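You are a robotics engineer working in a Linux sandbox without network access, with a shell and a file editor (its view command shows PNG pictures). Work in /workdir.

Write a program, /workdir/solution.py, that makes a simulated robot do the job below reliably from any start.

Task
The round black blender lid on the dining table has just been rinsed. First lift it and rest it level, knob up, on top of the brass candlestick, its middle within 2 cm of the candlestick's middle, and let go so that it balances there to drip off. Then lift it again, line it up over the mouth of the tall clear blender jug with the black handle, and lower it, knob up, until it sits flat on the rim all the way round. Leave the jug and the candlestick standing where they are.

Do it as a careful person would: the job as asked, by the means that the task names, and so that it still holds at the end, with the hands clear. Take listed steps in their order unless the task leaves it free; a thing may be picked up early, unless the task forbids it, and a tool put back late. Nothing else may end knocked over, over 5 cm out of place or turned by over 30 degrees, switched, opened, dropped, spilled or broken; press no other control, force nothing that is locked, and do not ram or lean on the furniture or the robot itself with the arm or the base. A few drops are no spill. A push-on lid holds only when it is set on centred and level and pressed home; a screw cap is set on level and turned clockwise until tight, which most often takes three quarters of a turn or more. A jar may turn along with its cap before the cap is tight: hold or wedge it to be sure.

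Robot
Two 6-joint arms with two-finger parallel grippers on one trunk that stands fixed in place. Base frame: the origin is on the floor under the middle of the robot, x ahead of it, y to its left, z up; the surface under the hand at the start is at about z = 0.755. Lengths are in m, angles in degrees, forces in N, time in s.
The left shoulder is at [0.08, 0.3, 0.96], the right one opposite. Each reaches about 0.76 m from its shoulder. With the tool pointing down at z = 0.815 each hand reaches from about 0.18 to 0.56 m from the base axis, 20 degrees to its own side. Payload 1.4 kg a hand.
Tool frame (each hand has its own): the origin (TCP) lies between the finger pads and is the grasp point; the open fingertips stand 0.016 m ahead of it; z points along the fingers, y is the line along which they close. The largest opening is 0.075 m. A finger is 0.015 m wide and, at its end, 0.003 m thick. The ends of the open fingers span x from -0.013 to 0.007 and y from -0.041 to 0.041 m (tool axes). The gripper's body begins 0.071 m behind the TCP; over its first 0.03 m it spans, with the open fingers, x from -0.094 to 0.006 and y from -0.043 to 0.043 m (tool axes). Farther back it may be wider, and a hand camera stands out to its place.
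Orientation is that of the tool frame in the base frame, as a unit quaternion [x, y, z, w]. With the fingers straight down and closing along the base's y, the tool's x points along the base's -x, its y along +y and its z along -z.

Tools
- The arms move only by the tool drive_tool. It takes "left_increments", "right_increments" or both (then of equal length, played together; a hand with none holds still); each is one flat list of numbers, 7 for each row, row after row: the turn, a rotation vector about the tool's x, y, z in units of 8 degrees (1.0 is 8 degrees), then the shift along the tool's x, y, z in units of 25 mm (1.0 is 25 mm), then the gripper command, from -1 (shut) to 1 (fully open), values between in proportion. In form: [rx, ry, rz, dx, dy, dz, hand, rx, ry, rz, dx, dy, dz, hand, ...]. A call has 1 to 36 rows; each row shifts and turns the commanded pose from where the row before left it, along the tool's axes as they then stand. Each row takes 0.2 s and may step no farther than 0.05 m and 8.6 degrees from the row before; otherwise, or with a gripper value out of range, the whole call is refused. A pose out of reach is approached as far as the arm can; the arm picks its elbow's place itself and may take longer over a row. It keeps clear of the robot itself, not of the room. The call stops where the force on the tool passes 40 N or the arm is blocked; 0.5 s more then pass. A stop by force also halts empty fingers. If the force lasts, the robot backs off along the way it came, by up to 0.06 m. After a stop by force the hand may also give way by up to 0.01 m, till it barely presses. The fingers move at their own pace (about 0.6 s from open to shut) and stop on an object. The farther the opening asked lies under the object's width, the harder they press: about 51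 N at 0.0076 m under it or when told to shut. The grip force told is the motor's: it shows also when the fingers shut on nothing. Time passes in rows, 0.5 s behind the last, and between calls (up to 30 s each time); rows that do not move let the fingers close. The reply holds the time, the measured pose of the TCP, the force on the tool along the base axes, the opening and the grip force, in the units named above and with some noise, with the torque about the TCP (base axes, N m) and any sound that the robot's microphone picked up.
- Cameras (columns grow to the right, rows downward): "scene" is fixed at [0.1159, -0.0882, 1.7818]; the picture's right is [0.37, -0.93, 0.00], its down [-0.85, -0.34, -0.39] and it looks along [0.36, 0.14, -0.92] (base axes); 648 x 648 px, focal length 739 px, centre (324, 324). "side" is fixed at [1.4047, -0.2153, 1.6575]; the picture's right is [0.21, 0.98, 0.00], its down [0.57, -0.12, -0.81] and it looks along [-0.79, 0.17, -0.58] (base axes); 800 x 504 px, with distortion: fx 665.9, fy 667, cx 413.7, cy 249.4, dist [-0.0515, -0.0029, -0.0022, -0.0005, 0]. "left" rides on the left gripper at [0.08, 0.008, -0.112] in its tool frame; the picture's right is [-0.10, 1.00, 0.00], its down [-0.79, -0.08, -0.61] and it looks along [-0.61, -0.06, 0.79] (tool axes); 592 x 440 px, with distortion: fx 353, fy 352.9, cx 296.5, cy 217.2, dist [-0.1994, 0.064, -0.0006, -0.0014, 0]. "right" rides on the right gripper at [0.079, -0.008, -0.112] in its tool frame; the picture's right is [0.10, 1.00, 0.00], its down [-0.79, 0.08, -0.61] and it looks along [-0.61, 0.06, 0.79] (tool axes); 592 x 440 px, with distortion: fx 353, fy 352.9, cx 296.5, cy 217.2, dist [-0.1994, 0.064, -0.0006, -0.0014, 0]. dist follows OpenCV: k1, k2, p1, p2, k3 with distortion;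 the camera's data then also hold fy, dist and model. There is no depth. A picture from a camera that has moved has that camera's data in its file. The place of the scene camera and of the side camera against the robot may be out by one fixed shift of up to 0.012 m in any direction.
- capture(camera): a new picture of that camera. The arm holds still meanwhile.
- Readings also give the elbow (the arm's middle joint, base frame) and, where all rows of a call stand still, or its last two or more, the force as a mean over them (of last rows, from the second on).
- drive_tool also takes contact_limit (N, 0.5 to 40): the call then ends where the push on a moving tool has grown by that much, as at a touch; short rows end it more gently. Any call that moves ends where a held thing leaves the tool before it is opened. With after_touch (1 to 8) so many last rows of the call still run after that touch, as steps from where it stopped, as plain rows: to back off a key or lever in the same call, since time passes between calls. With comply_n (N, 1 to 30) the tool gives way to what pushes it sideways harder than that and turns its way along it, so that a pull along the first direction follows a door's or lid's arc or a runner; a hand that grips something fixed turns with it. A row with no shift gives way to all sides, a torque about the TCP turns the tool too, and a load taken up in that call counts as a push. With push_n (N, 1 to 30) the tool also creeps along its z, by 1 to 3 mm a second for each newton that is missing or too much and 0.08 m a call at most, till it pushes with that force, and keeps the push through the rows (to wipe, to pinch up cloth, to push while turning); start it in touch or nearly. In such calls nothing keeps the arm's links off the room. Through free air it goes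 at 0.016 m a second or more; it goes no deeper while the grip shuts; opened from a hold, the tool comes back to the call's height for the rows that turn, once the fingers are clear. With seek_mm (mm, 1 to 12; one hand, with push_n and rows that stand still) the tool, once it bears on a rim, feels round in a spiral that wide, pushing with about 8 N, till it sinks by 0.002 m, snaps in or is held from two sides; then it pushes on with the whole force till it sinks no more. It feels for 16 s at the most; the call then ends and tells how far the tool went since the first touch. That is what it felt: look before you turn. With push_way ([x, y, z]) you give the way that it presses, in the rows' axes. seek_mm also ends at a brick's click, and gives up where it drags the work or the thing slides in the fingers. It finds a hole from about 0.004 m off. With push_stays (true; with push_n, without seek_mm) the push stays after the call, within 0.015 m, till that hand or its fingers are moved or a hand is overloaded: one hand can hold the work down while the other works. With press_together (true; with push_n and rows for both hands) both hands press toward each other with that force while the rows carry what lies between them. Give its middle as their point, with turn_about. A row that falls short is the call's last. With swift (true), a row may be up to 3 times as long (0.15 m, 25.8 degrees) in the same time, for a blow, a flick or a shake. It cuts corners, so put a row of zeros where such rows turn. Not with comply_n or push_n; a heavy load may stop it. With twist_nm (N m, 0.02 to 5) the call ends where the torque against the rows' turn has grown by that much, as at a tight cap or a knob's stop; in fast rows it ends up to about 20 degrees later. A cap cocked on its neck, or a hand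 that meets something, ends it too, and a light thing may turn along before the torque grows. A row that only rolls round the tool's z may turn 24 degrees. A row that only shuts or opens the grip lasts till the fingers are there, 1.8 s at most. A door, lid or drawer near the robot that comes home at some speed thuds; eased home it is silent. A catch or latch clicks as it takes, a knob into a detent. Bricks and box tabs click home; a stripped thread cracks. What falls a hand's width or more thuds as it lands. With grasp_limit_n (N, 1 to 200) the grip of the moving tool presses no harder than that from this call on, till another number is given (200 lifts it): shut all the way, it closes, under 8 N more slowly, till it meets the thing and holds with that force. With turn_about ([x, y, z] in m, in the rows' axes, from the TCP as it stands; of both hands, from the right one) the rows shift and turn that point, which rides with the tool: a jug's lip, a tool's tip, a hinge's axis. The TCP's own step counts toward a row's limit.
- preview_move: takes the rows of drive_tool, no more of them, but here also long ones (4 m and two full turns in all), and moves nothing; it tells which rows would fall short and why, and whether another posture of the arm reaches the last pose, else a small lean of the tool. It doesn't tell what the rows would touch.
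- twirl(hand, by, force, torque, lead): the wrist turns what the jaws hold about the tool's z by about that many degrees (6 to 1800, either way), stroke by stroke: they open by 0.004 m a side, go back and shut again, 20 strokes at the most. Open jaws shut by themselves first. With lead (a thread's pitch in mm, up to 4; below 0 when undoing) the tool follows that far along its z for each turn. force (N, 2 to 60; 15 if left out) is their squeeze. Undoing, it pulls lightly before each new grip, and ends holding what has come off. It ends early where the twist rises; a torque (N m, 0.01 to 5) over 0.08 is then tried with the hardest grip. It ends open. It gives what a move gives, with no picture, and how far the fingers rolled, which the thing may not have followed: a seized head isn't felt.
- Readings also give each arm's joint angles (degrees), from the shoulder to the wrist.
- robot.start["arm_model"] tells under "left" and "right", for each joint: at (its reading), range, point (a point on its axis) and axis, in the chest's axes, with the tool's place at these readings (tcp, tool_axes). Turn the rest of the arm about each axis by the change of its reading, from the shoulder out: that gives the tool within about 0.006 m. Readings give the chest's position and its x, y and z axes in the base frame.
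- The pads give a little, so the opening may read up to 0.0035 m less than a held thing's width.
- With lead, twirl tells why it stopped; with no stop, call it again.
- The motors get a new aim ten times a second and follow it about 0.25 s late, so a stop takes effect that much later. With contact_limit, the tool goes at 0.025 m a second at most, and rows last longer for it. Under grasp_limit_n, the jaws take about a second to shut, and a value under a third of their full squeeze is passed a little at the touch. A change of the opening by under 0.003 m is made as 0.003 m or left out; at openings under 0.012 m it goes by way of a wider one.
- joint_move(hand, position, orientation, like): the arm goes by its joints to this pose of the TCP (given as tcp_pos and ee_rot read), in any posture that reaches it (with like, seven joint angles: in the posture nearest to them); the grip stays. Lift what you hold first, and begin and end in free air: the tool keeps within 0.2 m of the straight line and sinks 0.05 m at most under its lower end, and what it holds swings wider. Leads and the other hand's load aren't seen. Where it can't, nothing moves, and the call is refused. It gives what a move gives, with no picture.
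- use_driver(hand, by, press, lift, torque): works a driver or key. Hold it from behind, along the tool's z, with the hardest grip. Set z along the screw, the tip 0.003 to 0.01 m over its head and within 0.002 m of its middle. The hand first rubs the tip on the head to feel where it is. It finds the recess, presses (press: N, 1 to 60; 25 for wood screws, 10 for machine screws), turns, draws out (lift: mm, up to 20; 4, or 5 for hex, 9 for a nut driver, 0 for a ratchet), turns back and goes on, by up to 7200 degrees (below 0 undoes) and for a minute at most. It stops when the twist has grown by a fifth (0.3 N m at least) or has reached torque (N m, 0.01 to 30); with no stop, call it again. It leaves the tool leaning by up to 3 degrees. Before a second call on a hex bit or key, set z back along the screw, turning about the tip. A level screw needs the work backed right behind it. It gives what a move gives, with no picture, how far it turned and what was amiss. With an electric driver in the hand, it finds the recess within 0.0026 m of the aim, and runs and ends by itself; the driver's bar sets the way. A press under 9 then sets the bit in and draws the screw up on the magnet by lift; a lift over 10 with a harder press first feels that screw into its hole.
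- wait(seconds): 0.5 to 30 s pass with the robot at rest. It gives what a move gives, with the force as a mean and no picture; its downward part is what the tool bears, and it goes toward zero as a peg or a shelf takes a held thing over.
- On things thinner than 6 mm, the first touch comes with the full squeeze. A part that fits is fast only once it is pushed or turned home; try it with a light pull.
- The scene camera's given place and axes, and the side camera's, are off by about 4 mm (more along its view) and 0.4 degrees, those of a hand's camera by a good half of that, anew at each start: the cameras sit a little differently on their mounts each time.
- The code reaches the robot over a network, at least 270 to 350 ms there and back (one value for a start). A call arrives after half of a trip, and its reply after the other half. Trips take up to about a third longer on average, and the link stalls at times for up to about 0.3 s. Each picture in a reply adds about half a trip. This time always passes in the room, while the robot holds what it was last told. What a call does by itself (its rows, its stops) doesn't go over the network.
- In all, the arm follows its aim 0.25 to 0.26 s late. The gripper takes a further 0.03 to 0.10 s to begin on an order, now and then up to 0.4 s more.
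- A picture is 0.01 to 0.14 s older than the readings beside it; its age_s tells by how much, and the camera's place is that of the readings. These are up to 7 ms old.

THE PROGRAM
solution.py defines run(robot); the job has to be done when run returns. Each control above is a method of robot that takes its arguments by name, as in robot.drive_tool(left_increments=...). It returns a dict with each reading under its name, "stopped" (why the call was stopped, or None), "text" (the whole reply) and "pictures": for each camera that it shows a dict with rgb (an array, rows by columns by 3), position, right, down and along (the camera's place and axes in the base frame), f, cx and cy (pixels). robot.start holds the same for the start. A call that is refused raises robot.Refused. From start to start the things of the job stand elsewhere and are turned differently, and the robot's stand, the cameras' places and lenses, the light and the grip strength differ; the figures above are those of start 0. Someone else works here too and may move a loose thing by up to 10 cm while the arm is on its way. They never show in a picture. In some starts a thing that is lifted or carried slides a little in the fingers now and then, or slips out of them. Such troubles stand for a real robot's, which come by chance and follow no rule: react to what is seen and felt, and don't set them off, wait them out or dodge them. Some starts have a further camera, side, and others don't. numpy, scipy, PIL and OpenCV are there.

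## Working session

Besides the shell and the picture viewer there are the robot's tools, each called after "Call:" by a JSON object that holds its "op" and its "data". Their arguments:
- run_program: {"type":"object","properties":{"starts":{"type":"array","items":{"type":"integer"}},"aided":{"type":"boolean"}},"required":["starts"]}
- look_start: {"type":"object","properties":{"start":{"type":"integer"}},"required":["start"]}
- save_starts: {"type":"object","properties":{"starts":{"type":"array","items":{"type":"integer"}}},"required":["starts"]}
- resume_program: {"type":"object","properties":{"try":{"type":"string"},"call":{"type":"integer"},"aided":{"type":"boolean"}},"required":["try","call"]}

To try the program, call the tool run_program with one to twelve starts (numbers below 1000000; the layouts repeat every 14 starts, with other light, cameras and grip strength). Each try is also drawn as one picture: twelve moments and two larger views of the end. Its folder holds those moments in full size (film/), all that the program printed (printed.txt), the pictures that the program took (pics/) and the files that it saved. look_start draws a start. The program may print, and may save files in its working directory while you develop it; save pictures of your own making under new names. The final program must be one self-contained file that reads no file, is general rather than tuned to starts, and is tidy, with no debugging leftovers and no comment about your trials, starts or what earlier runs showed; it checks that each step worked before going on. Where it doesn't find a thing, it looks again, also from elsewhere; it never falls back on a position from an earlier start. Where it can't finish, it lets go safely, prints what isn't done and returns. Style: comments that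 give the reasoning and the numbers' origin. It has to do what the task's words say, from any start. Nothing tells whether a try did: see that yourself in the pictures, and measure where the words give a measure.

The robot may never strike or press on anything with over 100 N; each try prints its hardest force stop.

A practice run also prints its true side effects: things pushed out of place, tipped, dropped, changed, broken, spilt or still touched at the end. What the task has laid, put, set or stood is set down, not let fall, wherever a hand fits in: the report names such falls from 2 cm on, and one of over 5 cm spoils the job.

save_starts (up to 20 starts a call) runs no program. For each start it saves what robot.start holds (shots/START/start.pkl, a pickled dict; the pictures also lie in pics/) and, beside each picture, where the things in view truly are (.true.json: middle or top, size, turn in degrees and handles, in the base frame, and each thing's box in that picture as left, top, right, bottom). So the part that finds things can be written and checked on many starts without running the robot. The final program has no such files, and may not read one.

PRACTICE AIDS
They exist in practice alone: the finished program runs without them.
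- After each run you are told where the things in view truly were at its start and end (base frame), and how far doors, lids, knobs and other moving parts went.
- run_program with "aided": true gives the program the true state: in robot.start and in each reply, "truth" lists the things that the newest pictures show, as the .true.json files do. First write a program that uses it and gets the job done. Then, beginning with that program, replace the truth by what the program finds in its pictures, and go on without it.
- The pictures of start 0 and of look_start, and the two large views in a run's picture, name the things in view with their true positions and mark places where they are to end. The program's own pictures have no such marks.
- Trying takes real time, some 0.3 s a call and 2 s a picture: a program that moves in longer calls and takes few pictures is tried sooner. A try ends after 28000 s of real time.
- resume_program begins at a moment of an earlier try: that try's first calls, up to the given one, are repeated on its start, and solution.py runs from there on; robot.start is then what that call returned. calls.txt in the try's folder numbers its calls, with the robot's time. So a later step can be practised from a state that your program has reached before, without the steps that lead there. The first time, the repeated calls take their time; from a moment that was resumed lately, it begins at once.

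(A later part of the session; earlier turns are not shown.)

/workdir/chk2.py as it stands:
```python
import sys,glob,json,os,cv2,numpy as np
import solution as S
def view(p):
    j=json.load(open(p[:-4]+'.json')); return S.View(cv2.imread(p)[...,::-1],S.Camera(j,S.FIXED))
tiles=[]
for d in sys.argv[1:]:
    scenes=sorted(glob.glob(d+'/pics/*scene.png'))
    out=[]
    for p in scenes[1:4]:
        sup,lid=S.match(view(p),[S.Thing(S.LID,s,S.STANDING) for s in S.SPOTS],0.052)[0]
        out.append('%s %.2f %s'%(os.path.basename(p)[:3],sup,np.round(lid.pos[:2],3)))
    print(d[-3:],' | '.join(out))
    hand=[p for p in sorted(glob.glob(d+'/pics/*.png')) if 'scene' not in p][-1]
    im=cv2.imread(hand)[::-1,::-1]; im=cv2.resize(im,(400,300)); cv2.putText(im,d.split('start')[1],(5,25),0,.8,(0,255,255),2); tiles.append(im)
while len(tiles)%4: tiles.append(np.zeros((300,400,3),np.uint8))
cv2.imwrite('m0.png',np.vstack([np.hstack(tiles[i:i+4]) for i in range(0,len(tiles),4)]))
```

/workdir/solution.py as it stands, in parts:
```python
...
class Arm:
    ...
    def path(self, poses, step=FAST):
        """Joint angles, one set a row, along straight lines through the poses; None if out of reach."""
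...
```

View /workdir/m0.png

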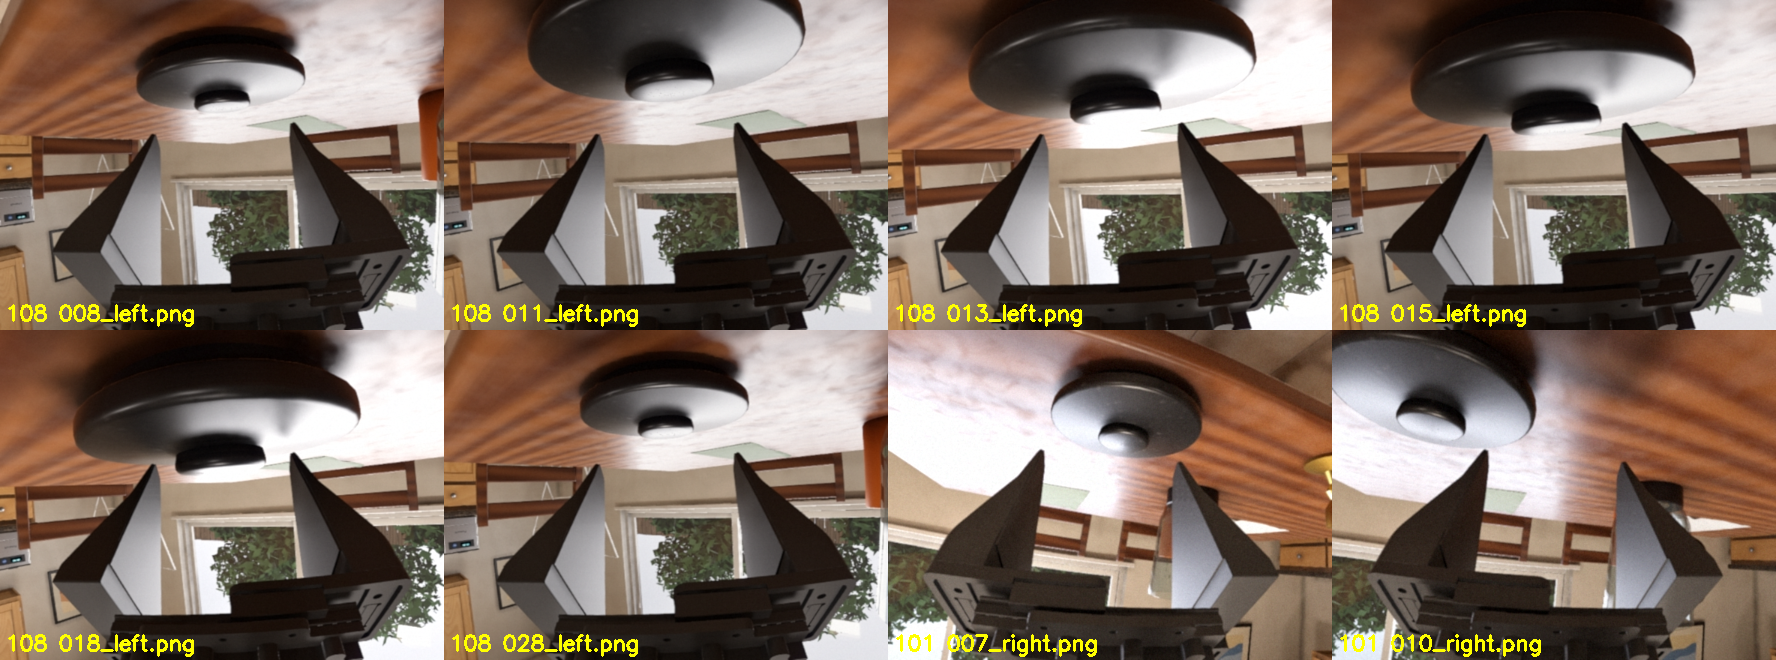

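Call:
{"op": "run_program", "data": {"starts": [112,113,2117,3120,4126,5129,6132,7135,8138,9141,10150,11153], "aided": false}}

```text
start 112: the program ran to its end; ended at 165 s after 89 calls; force stops 0; side effects: none; picture: runs/018_start112/film.png
truly, at the start (base frame, m): blender lid middle [0.513, -0.194, 0.774], turned 35.0 degrees; brass candlestick middle [0.457, 0.251, 0.797], turned -169.0 degrees; blender jug middle [0.55, 0.035, 0.858], turned -66.0 degrees
truly, at the end (base frame, m): blender lid middle [0.542, 0.057, 0.967], turned 55.0 degrees; brass candlestick middle [0.457, 0.251, 0.797], turned -169.0 degrees; blender jug middle [0.55, 0.035, 0.858], turned -66.0 degrees

start 113: the program ran to its end; ended at 165 s after 85 calls; force stops 0; side effects: none; picture: runs/018_start113/film.png
truly, at the start (base frame, m): blender lid middle [0.459, -0.171, 0.774], turned 3.0 degrees; brass candlestick middle [0.379, 0.234, 0.797], turned -87.0 degrees; blender jug middle [0.514, 0.156, 0.858], turned 86.0 degrees; juice jug middle [0.797, 0.16, 0.82], turned 30.0 degrees; sparkling water jug middle [0.837, 0.31, 0.82], turned 30.0 degrees
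truly, at the end (base frame, m): blender lid middle [0.514, 0.133, 0.967], turned 13.0 degrees; brass candlestick middle [0.379, 0.234, 0.797], turned -87.0 degrees; blender jug middle [0.514, 0.156, 0.858], turned 86.0 degrees

start 2117: the program ran to its end; ended at 148 s after 80 calls; force stops 0; side effects: none; picture: runs/018_start2117/film.png
truly, at the start (base frame, m): blender lid middle [0.467, -0.222, 0.774], turned -90.0 degrees; brass candlestick middle [0.433, 0.054, 0.797], turned 163.0 degrees; blender jug middle [0.685, 0.022, 0.858], turned 93.0 degrees
truly, at the end (base frame, m): blender lid middle [0.688, -0.003, 0.967], turned -76.0 degrees; brass candlestick middle [0.433, 0.054, 0.797], turned 164.0 degrees; blender jug middle [0.685, 0.022, 0.858], turned 93.0 degrees

start 3120: the program ran to its end; ended at 184 s after 107 calls; force stops 0; side effects: none; picture: runs/018_start3120/film.png
truly, at the start (base frame, m): blender lid middle [0.617, -0.105, 0.774], turned 31.0 degrees; brass candlestick middle [0.438, 0.113, 0.797], turned -52.0 degrees; blender jug middle [0.632, 0.152, 0.858], turned 167.0 degrees
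truly, at the end (base frame, m): blender lid middle [0.658, 0.146, 0.967], turned 72.0 degrees; brass candlestick middle [0.438, 0.113, 0.797], turned -52.0 degrees; blender jug middle [0.632, 0.152, 0.858], turned 167.0 degrees

start 4126: the program ran to its end; ended at 179 s after 95 calls; force stops 0; side effects: none; picture: runs/018_start4126/film.png
truly, at the start (base frame, m): blender lid middle [0.583, -0.1, 0.774], turned -1.0 degrees; brass candlestick middle [0.485, 0.213, 0.797], turned 96.0 degrees; blender jug middle [0.667, 0.153, 0.858], turned 98.0 degrees
truly, at the end (base frame, m): blender lid middle [0.67, 0.13, 0.967], turned 32.0 degrees; brass candlestick middle [0.485, 0.213, 0.797], turned 96.0 degrees; blender jug middle [0.667, 0.153, 0.858], turned 98.0 degrees

start 5129: the program ran to its end; ended at 167 s after 92 calls; force stops 0; side effects: none; picture: runs/018_start5129/film.png
truly, at the start (base frame, m): blender lid middle [0.481, -0.209, 0.774], turned -156.0 degrees; brass candlestick middle [0.459, 0.068, 0.797], turned -148.0 degrees; blender jug middle [0.649, 0.016, 0.858], turned -51.0 degrees
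truly, at the end (base frame, m): blender lid middle [0.633, 0.037, 0.967], turned -122.0 degrees; brass candlestick middle [0.459, 0.068, 0.797], turned -148.0 degrees; blender jug middle [0.649, 0.016, 0.858], turned -51.0 degrees

start 6132: the program ran to its end; ended at 161 s after 83 calls; force stops 0; side effects: none; picture: runs/018_start6132/film.png
truly, at the start (base frame, m): blender lid middle [0.513, -0.194, 0.774], turned 35.0 degrees; brass candlestick middle [0.457, 0.251, 0.797], turned -169.0 degrees; blender jug middle [0.55, 0.035, 0.858], turned -66.0 degrees
truly, at the end (base frame, m): blender lid middle [0.542, 0.057, 0.967], turned 55.0 degrees; brass candlestick middle [0.457, 0.251, 0.797], turned -169.0 degrees; blender jug middle [0.55, 0.035, 0.858], turned -66.0 degrees

start 7135: the program ran to its end; ended at 209 s after 117 calls; force stops 0; side effects: none; picture: runs/018_start7135/film.png
truly, at the start (base frame, m): blender lid middle [0.497, -0.187, 0.774], turned 107.0 degrees; brass candlestick middle [0.459, 0.153, 0.797], turned 97.0 degrees; blender jug middle [0.66, 0.26, 0.858], turned 80.0 degrees
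truly, at the end (base frame, m): blender lid middle [0.655, 0.234, 0.967], turned 155.0 degrees; brass candlestick middle [0.459, 0.153, 0.797], turned 97.0 degrees; blender jug middle [0.66, 0.26, 0.858], turned 80.0 degrees

start 8138: the program ran to its end; ended at 164 s after 95 calls; force stops 0; side effects: none; picture: runs/018_start8138/film.png
truly, at the start (base frame, m): blender lid middle [0.442, -0.171, 0.774], turned -95.0 degrees; brass candlestick middle [0.443, 0.198, 0.797], turned 118.0 degrees; blender jug middle [0.652, 0.066, 0.858], turned 88.0 degrees
truly, at the end (base frame, m): blender lid middle [0.653, 0.04, 0.967], turned -52.0 degrees; brass candlestick middle [0.443, 0.198, 0.797], turned 118.0 degrees; blender jug middle [0.652, 0.066, 0.858], turned 88.0 degrees

start 9141: the program ran to its end; ended at 176 s after 98 calls; force stops 0; side effects: none; picture: runs/018_start9141/film.png
truly, at the start (base frame, m): blender lid middle [0.573, -0.15, 0.774], turned 86.0 degrees; brass candlestick middle [0.419, 0.21, 0.797], turned 16.0 degrees; blender jug middle [0.63, 0.2, 0.858], turned 29.0 degrees
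truly, at the end (base frame, m): blender lid middle [0.609, 0.187, 0.967], turned 142.0 degrees; brass candlestick middle [0.419, 0.21, 0.797], turned 16.0 degrees; blender jug middle [0.63, 0.2, 0.858], turned 29.0 degrees

start 10150: the program ran to its end; ended at 161 s after 85 calls; force stops 0; side effects: none; picture: runs/018_start10150/film.png
truly, at the start (base frame, m): blender lid middle [0.513, -0.194, 0.774], turned 35.0 degrees; brass candlestick middle [0.457, 0.251, 0.797], turned -169.0 degrees; blender jug middle [0.55, 0.035, 0.858], turned -66.0 degrees
truly, at the end (base frame, m): blender lid middle [0.543, 0.058, 0.967], turned 55.0 degrees; brass candlestick middle [0.457, 0.251, 0.797], turned -169.0 degrees; blender jug middle [0.55, 0.035, 0.858], turned -66.0 degrees

start 11153: the program ran to its end; ended at 194 s after 115 calls; force stops 0; side effects: none; picture: runs/018_start11153/film.png
truly, at the start (base frame, m): blender lid middle [0.497, -0.187, 0.774], turned 107.0 degrees; brass candlestick middle [0.459, 0.153, 0.797], turned 97.0 degrees; blender jug middle [0.66, 0.26, 0.858], turned 80.0 degrees
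truly, at the end (base frame, m): blender lid middle [0.659, 0.235, 0.967], turned 139.0 degrees; brass candlestick middle [0.459, 0.153, 0.797], turned 97.0 degrees; blender jug middle [0.66, 0.26, 0.858], turned 80.0 degrees
```

```bash
cd /workdir && cmp solution.py final_017.py && echo unchanged; cat runs/018_start*/printed.txt; python chk.py runs/018_start*; python chk2.py runs/018_start*; python - <<'EOF'
import numpy as np
R={112:((.542,.057),(.55,.035),-66),113:((.514,.133),(.514,.156),86),2117:((.688,-.003),(.685,.022),93),3120:((.658,.146),(.632,.152),167),
4126:((.67,.13),(.667,.153),98),5129:((.633,.037),(.649,.016),-51),6132:((.542,.057),(.55,.035),-66),7135:((.655,.234),(.66,.26),80),
8138:((.653,.04),(.652,.066),88),9141:((.609,.187),(.63,.2),29),10150:((.543,.058),(.55,.035),-66),11153:((.659,.235),(.66,.26),80)}
print({k:round(1000*float(np.linalg.norm(np.array(l)-np.array(j)+.0245*np.array([np.cos(np.radians(y)),np.sin(np.radians(y))]))),1) for k,(l,j,y) in R.items()})
EOF
```

```text
unchanged
runs/018_start10150 ..S.SL.L.L.L.L....LS...LRS.RS.RS.RS.....S.SL.L.L.L....LS...LRS.RS.RS.RS.RS.RS...RS..S
   on candlestick in 050_scene.png support 0.52, off 4.9 mm; candlestick moved 0.0 mm
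runs/018_start11153 ..S.SR.R.R.R....RS...RLS.LS.LS.LS.LS.LS.LS.LS.LS.LS.LS.....S.SL.L...S.SL.L.L.L.L....LS...LRS.RS.RS.RS.RS.RS...RS..S
   on candlestick in 079_scene.png support 0.57, off 5.2 mm; candlestick moved 0.1 mm
runs/018_start112 ..S.SL.L.L.L....LS...LRS.RS.RS.RS.RS.RS.....S.SL.L.L.L....LS...LRS.RS.RS.RS.RS.RS...RS..S
   on candlestick in 054_scene.png support 0.49, off 5.0 mm; candlestick moved 0.1 mm
runs/018_start113 ..S.SL.L.L.L.L....LS...LRS.RS.RS.RS.....S.SL.L.L.L....LS...LRS.RS.RS.RS.RS.RS...RS..S
   on candlestick in 051_scene.png support 0.52, off 5.3 mm; candlestick moved 0.0 mm
runs/018_start2117 ..S.SR.R.R.R....RS...RLS.LS.LS.LS.....S.SR.R.R.R....RS...RLS.LS.LS.LS.LS...LS..S
   on candlestick in 047_scene.png support 0.53, off 5.0 mm; candlestick moved 0.1 mm
runs/018_start3120 ..S.SR.R.R.R....RS...RLS.LS.LS.LS.LS.LS.LS.LS.....S.SL.L.L.L....LS...LRS.RS.RS.RS.RS.RS.RS.RS.RS.RS...RS..S
   on candlestick in 060_scene.png support 0.53, off 4.9 mm; candlestick moved 0.8 mm
runs/018_start4126 ..S.S.S.SR.R.R.R....RS...RLS.LS.LS.LS.....S.SL.L.L.L.L....LS...LRS.RS.RS.RS.RS.RS.RS.RS...RS..S
   on candlestick in 055_scene.png support 0.53, off 0.1 mm; candlestick moved 0.2 mm
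runs/018_start5129 ..S.SR.R...S.SR.R.R.R....RS...RLS.LS.LS.LS.....S.SL.L.L.L....LS...LRS.RS.RS.RS.RS.RS...RS..S
   on candlestick in 058_scene.png support 0.49, off 4.4 mm; candlestick moved 0.0 mm
runs/018_start6132 ..S.SL.L.L.L....LS...LRS.RS.RS.RS.RS.....S.SL.L.L.L....LS...LRS.RS.RS.RS.RS...RS..S
   on candlestick in 051_scene.png support 0.55, off 4.7 mm; candlestick moved 0.0 mm
runs/018_start7135 ..S.SR.R.R.R........S.SR.R.R.R.R....RS...RLS.LS.LS.LS.LS.LS.LS.LS.....S.SL.L.L.L.L....LS...LRS.RS.RS.RS.RS.RS...RS..S
   on candlestick in 084_scene.png support 0.46, off 3.6 mm; candlestick moved 0.0 mm
runs/018_start8138 ..S.SL.L.L.L.L.L.L....LS...LRS.RS.RS.RS.RS.RS.....S.SL.L.L.L....LS...LRS.RS.RS.RS.RS.RS...RS..S
   on candlestick in 060_scene.png support 0.53, off 6.4 mm; candlestick moved 0.0 mm
runs/018_start9141 ..S.SR.R.R.R....RS...RLS.LS.LS.LS.LS.LS.LS.....S.SL.L.L.L....LS...LRS.RS.RS.RS.RS.RS.RS.RS...RS..S
   on candlestick in 057_scene.png support 0.52, off 3.5 mm; candlestick moved 0.1 mm
150 004 0.56 [ 0.516 -0.193] | 007 0.52 [ 0.517 -0.193] | 025 0.27 [ 0.526 -0.197]
153 004 0.61 [ 0.5   -0.184] | 006 0.50 [ 0.501 -0.181] | 022 0.34 [ 0.509 -0.179]
112 004 0.51 [ 0.52  -0.194] | 007 0.50 [ 0.521 -0.194] | 023 0.28 [ 0.528 -0.202]
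113 004 0.48 [ 0.461 -0.17 ] | 007 0.34 [ 0.46 -0.17] | 025 0.23 [0.522 0.147]
117 004 0.58 [ 0.467 -0.214] | 006 0.44 [ 0.469 -0.212] | 022 0.28 [ 0.48 -0.21]
120 004 0.48 [ 0.619 -0.114] | 007 0.39 [ 0.618 -0.111] | 023 0.27 [ 0.632 -0.112]
126 004 0.65 [ 0.586 -0.1  ] | 007 0.55 [ 0.628 -0.171] | 010 0.56 [ 0.628 -0.171]
129 004 0.55 [ 0.471 -0.212] | 006 0.56 [ 0.471 -0.212] | 015 0.56 [ 0.488 -0.292]
132 004 0.62 [ 0.513 -0.197] | 007 0.56 [ 0.513 -0.197] | 023 0.33 [ 0.518 -0.204]
135 004 0.56 [ 0.506 -0.201] | 007 0.53 [ 0.507 -0.201] | 028 0.57 [ 0.503 -0.201]
138 004 0.57 [ 0.439 -0.168] | 007 0.43 [ 0.44  -0.169] | 030 0.26 [ 0.458 -0.186]
141 004 0.56 [ 0.567 -0.145] | 007 0.50 [ 0.571 -0.144] | 023 0.31 [ 0.58  -0.141]
{112: 2.0, 113: 2.2, 2117: 1.8, 3120: 2.2, 4126: 1.3, 5129: 2.0, 6132: 2.0, 7135: 2.0, 8138: 2.4, 9141: 1.2, 10150: 3.0, 11153: 3.4}
```

View /workdir/m1.png

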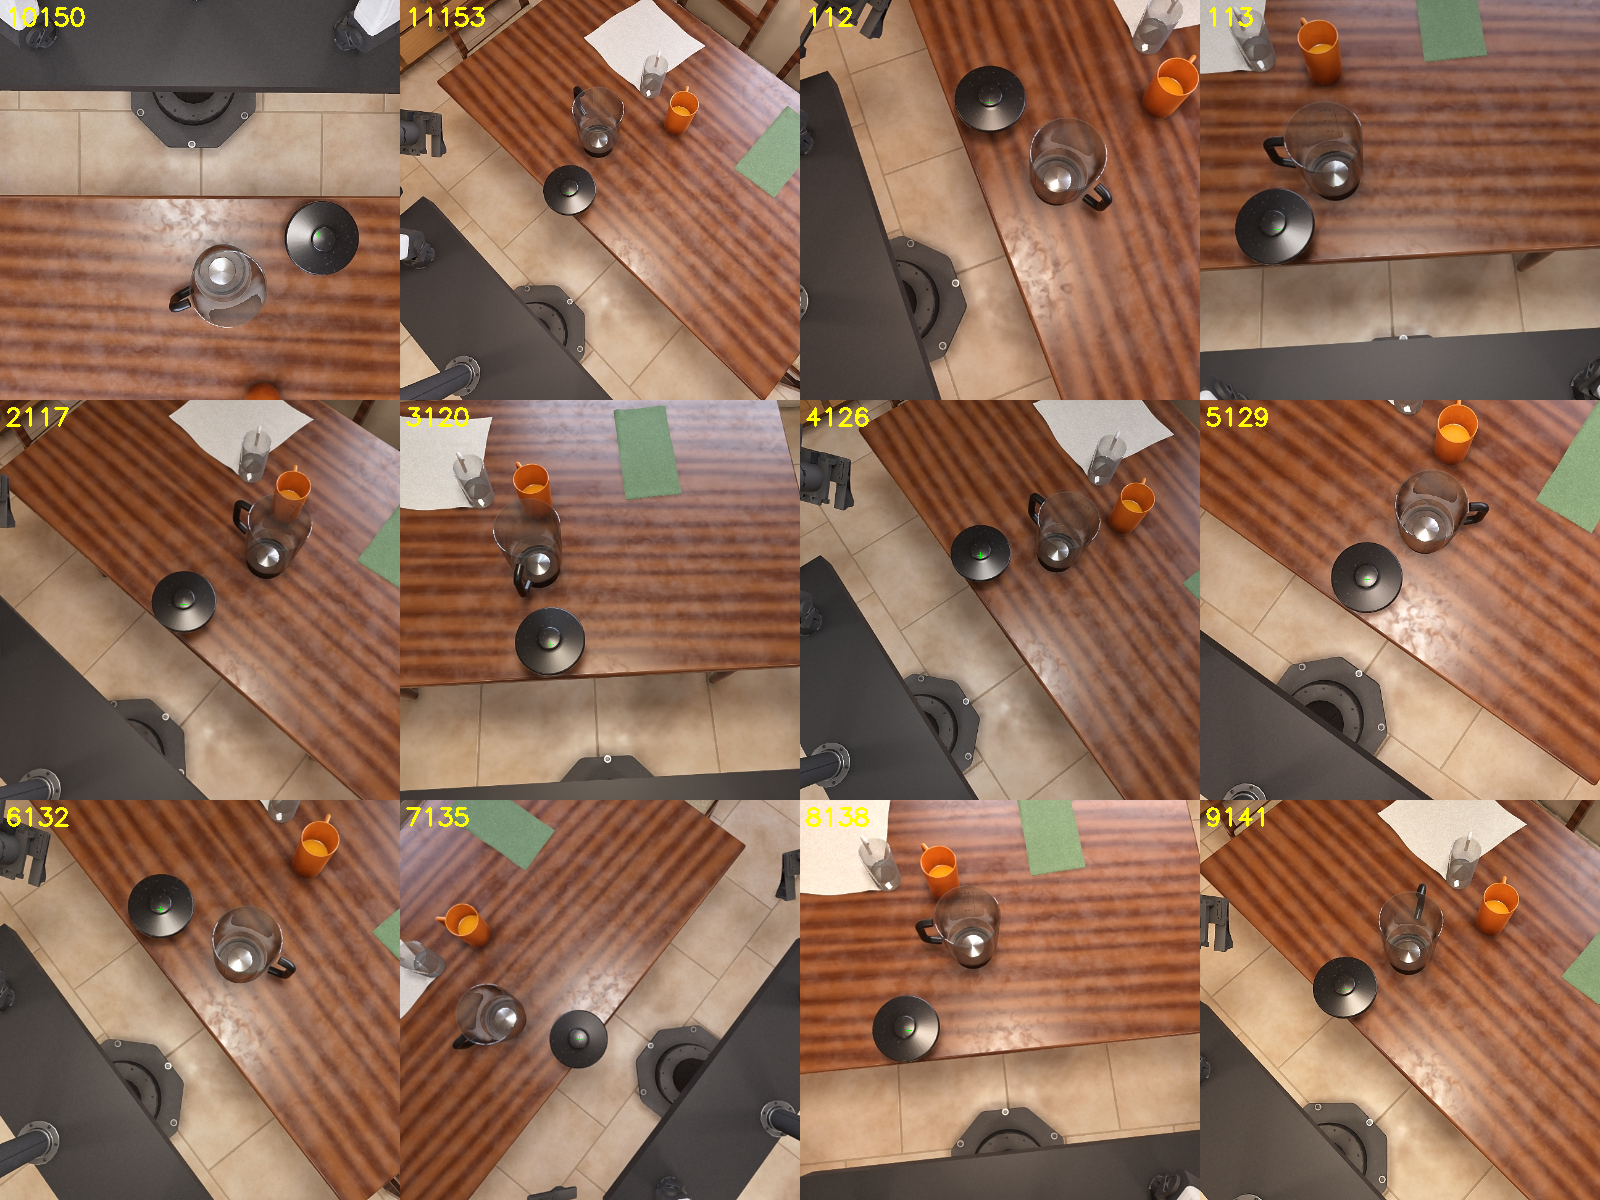

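View /workdir/m0.png

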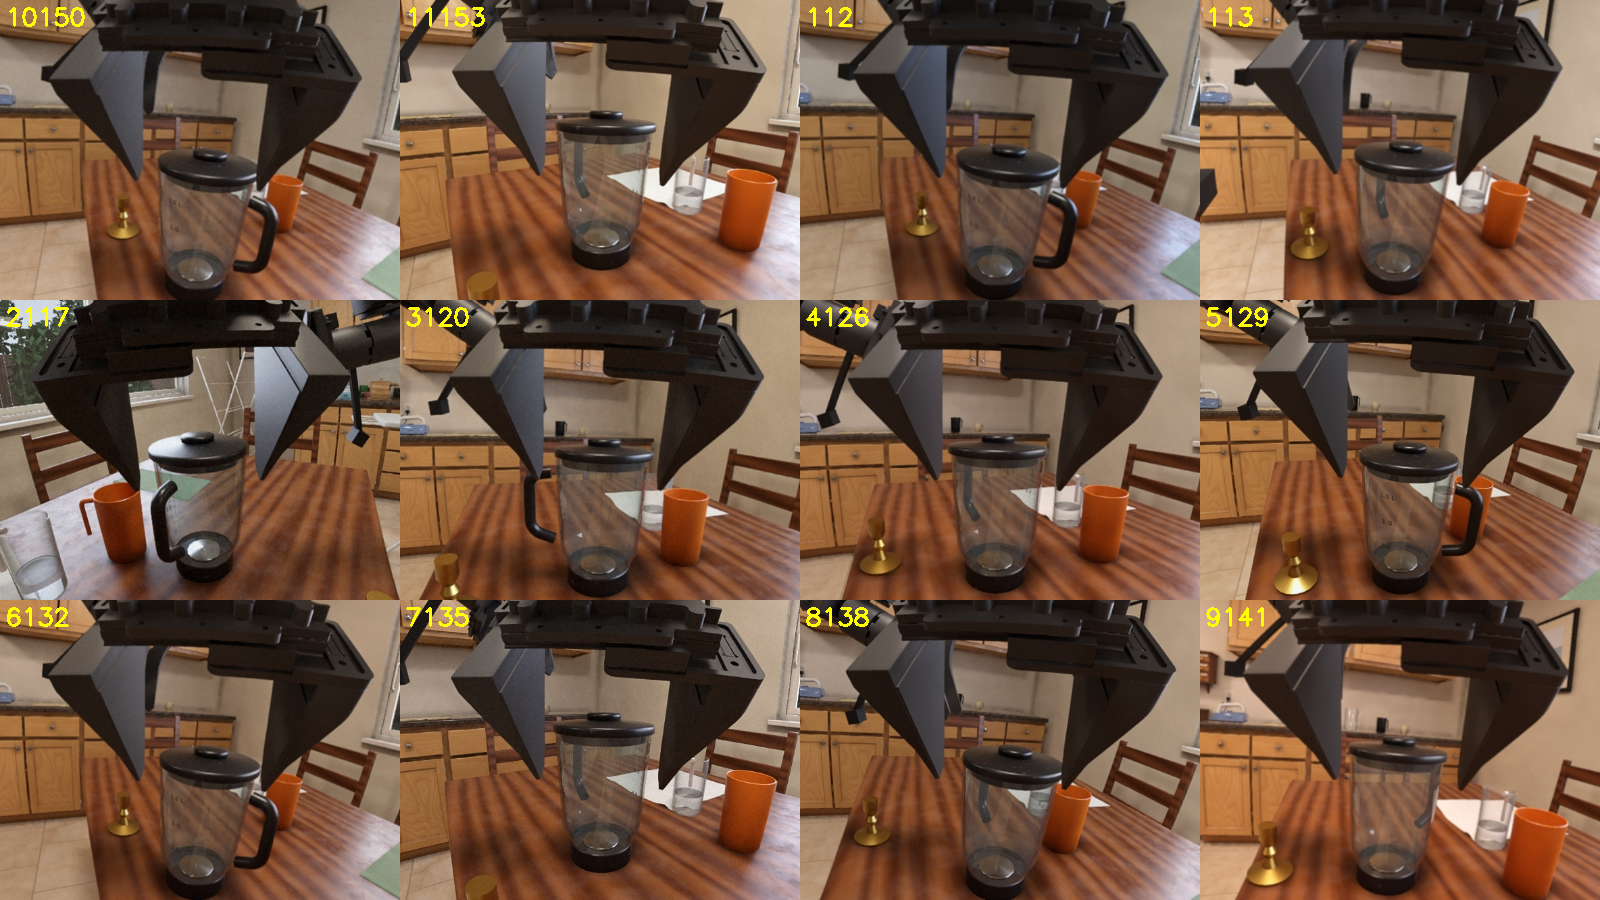

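```bash
cd /workdir && python - <<'EOF'
import cv2,glob,os,numpy as np
def pics(d,cam): return [p for p in sorted(glob.glob(d+'/pics/*%s.png'%cam)) if not os.path.basename(p).startswith('000')]
d='runs/018_start7135'; e='runs/018_start11153'
a=pics(d,'right')[2:4]+[pics(d,'scene')[0],pics(d,'scene')[2]]
allp=pics(e,'')
L=[p for p in allp if 'left' in p]
b=L[11:14]
s=[p for p in pics(e,'scene') if p>L[12]][:1]
ims=[]
for p in a+b+s:
    im=cv2.resize(cv2.imread(p),(444,330)); cv2.putText(im,p.split('start')[1].replace('/pics/',' '),(5,320),0,.7,(0,255,255),2); ims.append(im)
cv2.imwrite('m0.png',np.vstack([np.hstack(ims[i:i+4]) for i in (0,4)]))
EOF
sed -n 11,22p runs/018_start7135/calls.txt | paste -s; grep -n "open(\|pickle\|truth\|DEV\|sleep" solution.py; wc -l solution.py
```

```text
11 23.2 s drive_tool	12 23.6 s capture	13 26.6 s drive_tool	14 27.7 s drive_tool	15 29.9 s drive_tool	16 30.9 s drive_tool	17 33.4 s drive_tool	18 35.1 s drive_tool	19 37.0 s drive_tool	20 40.8 s drive_tool	21 41.2 s capture	22 46.0 s drive_tool
1234 solution.py
```

View /workdir/m0.png

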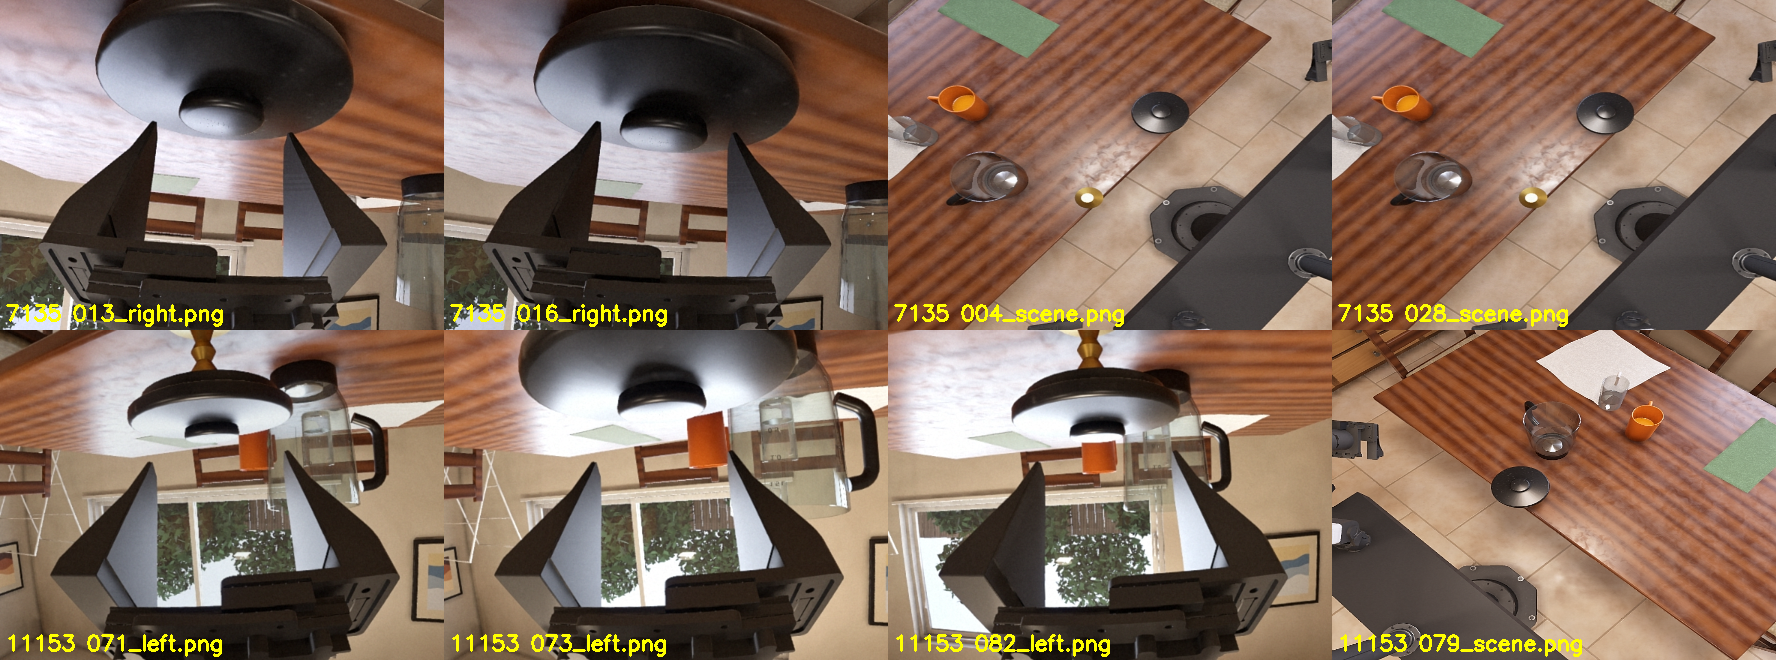

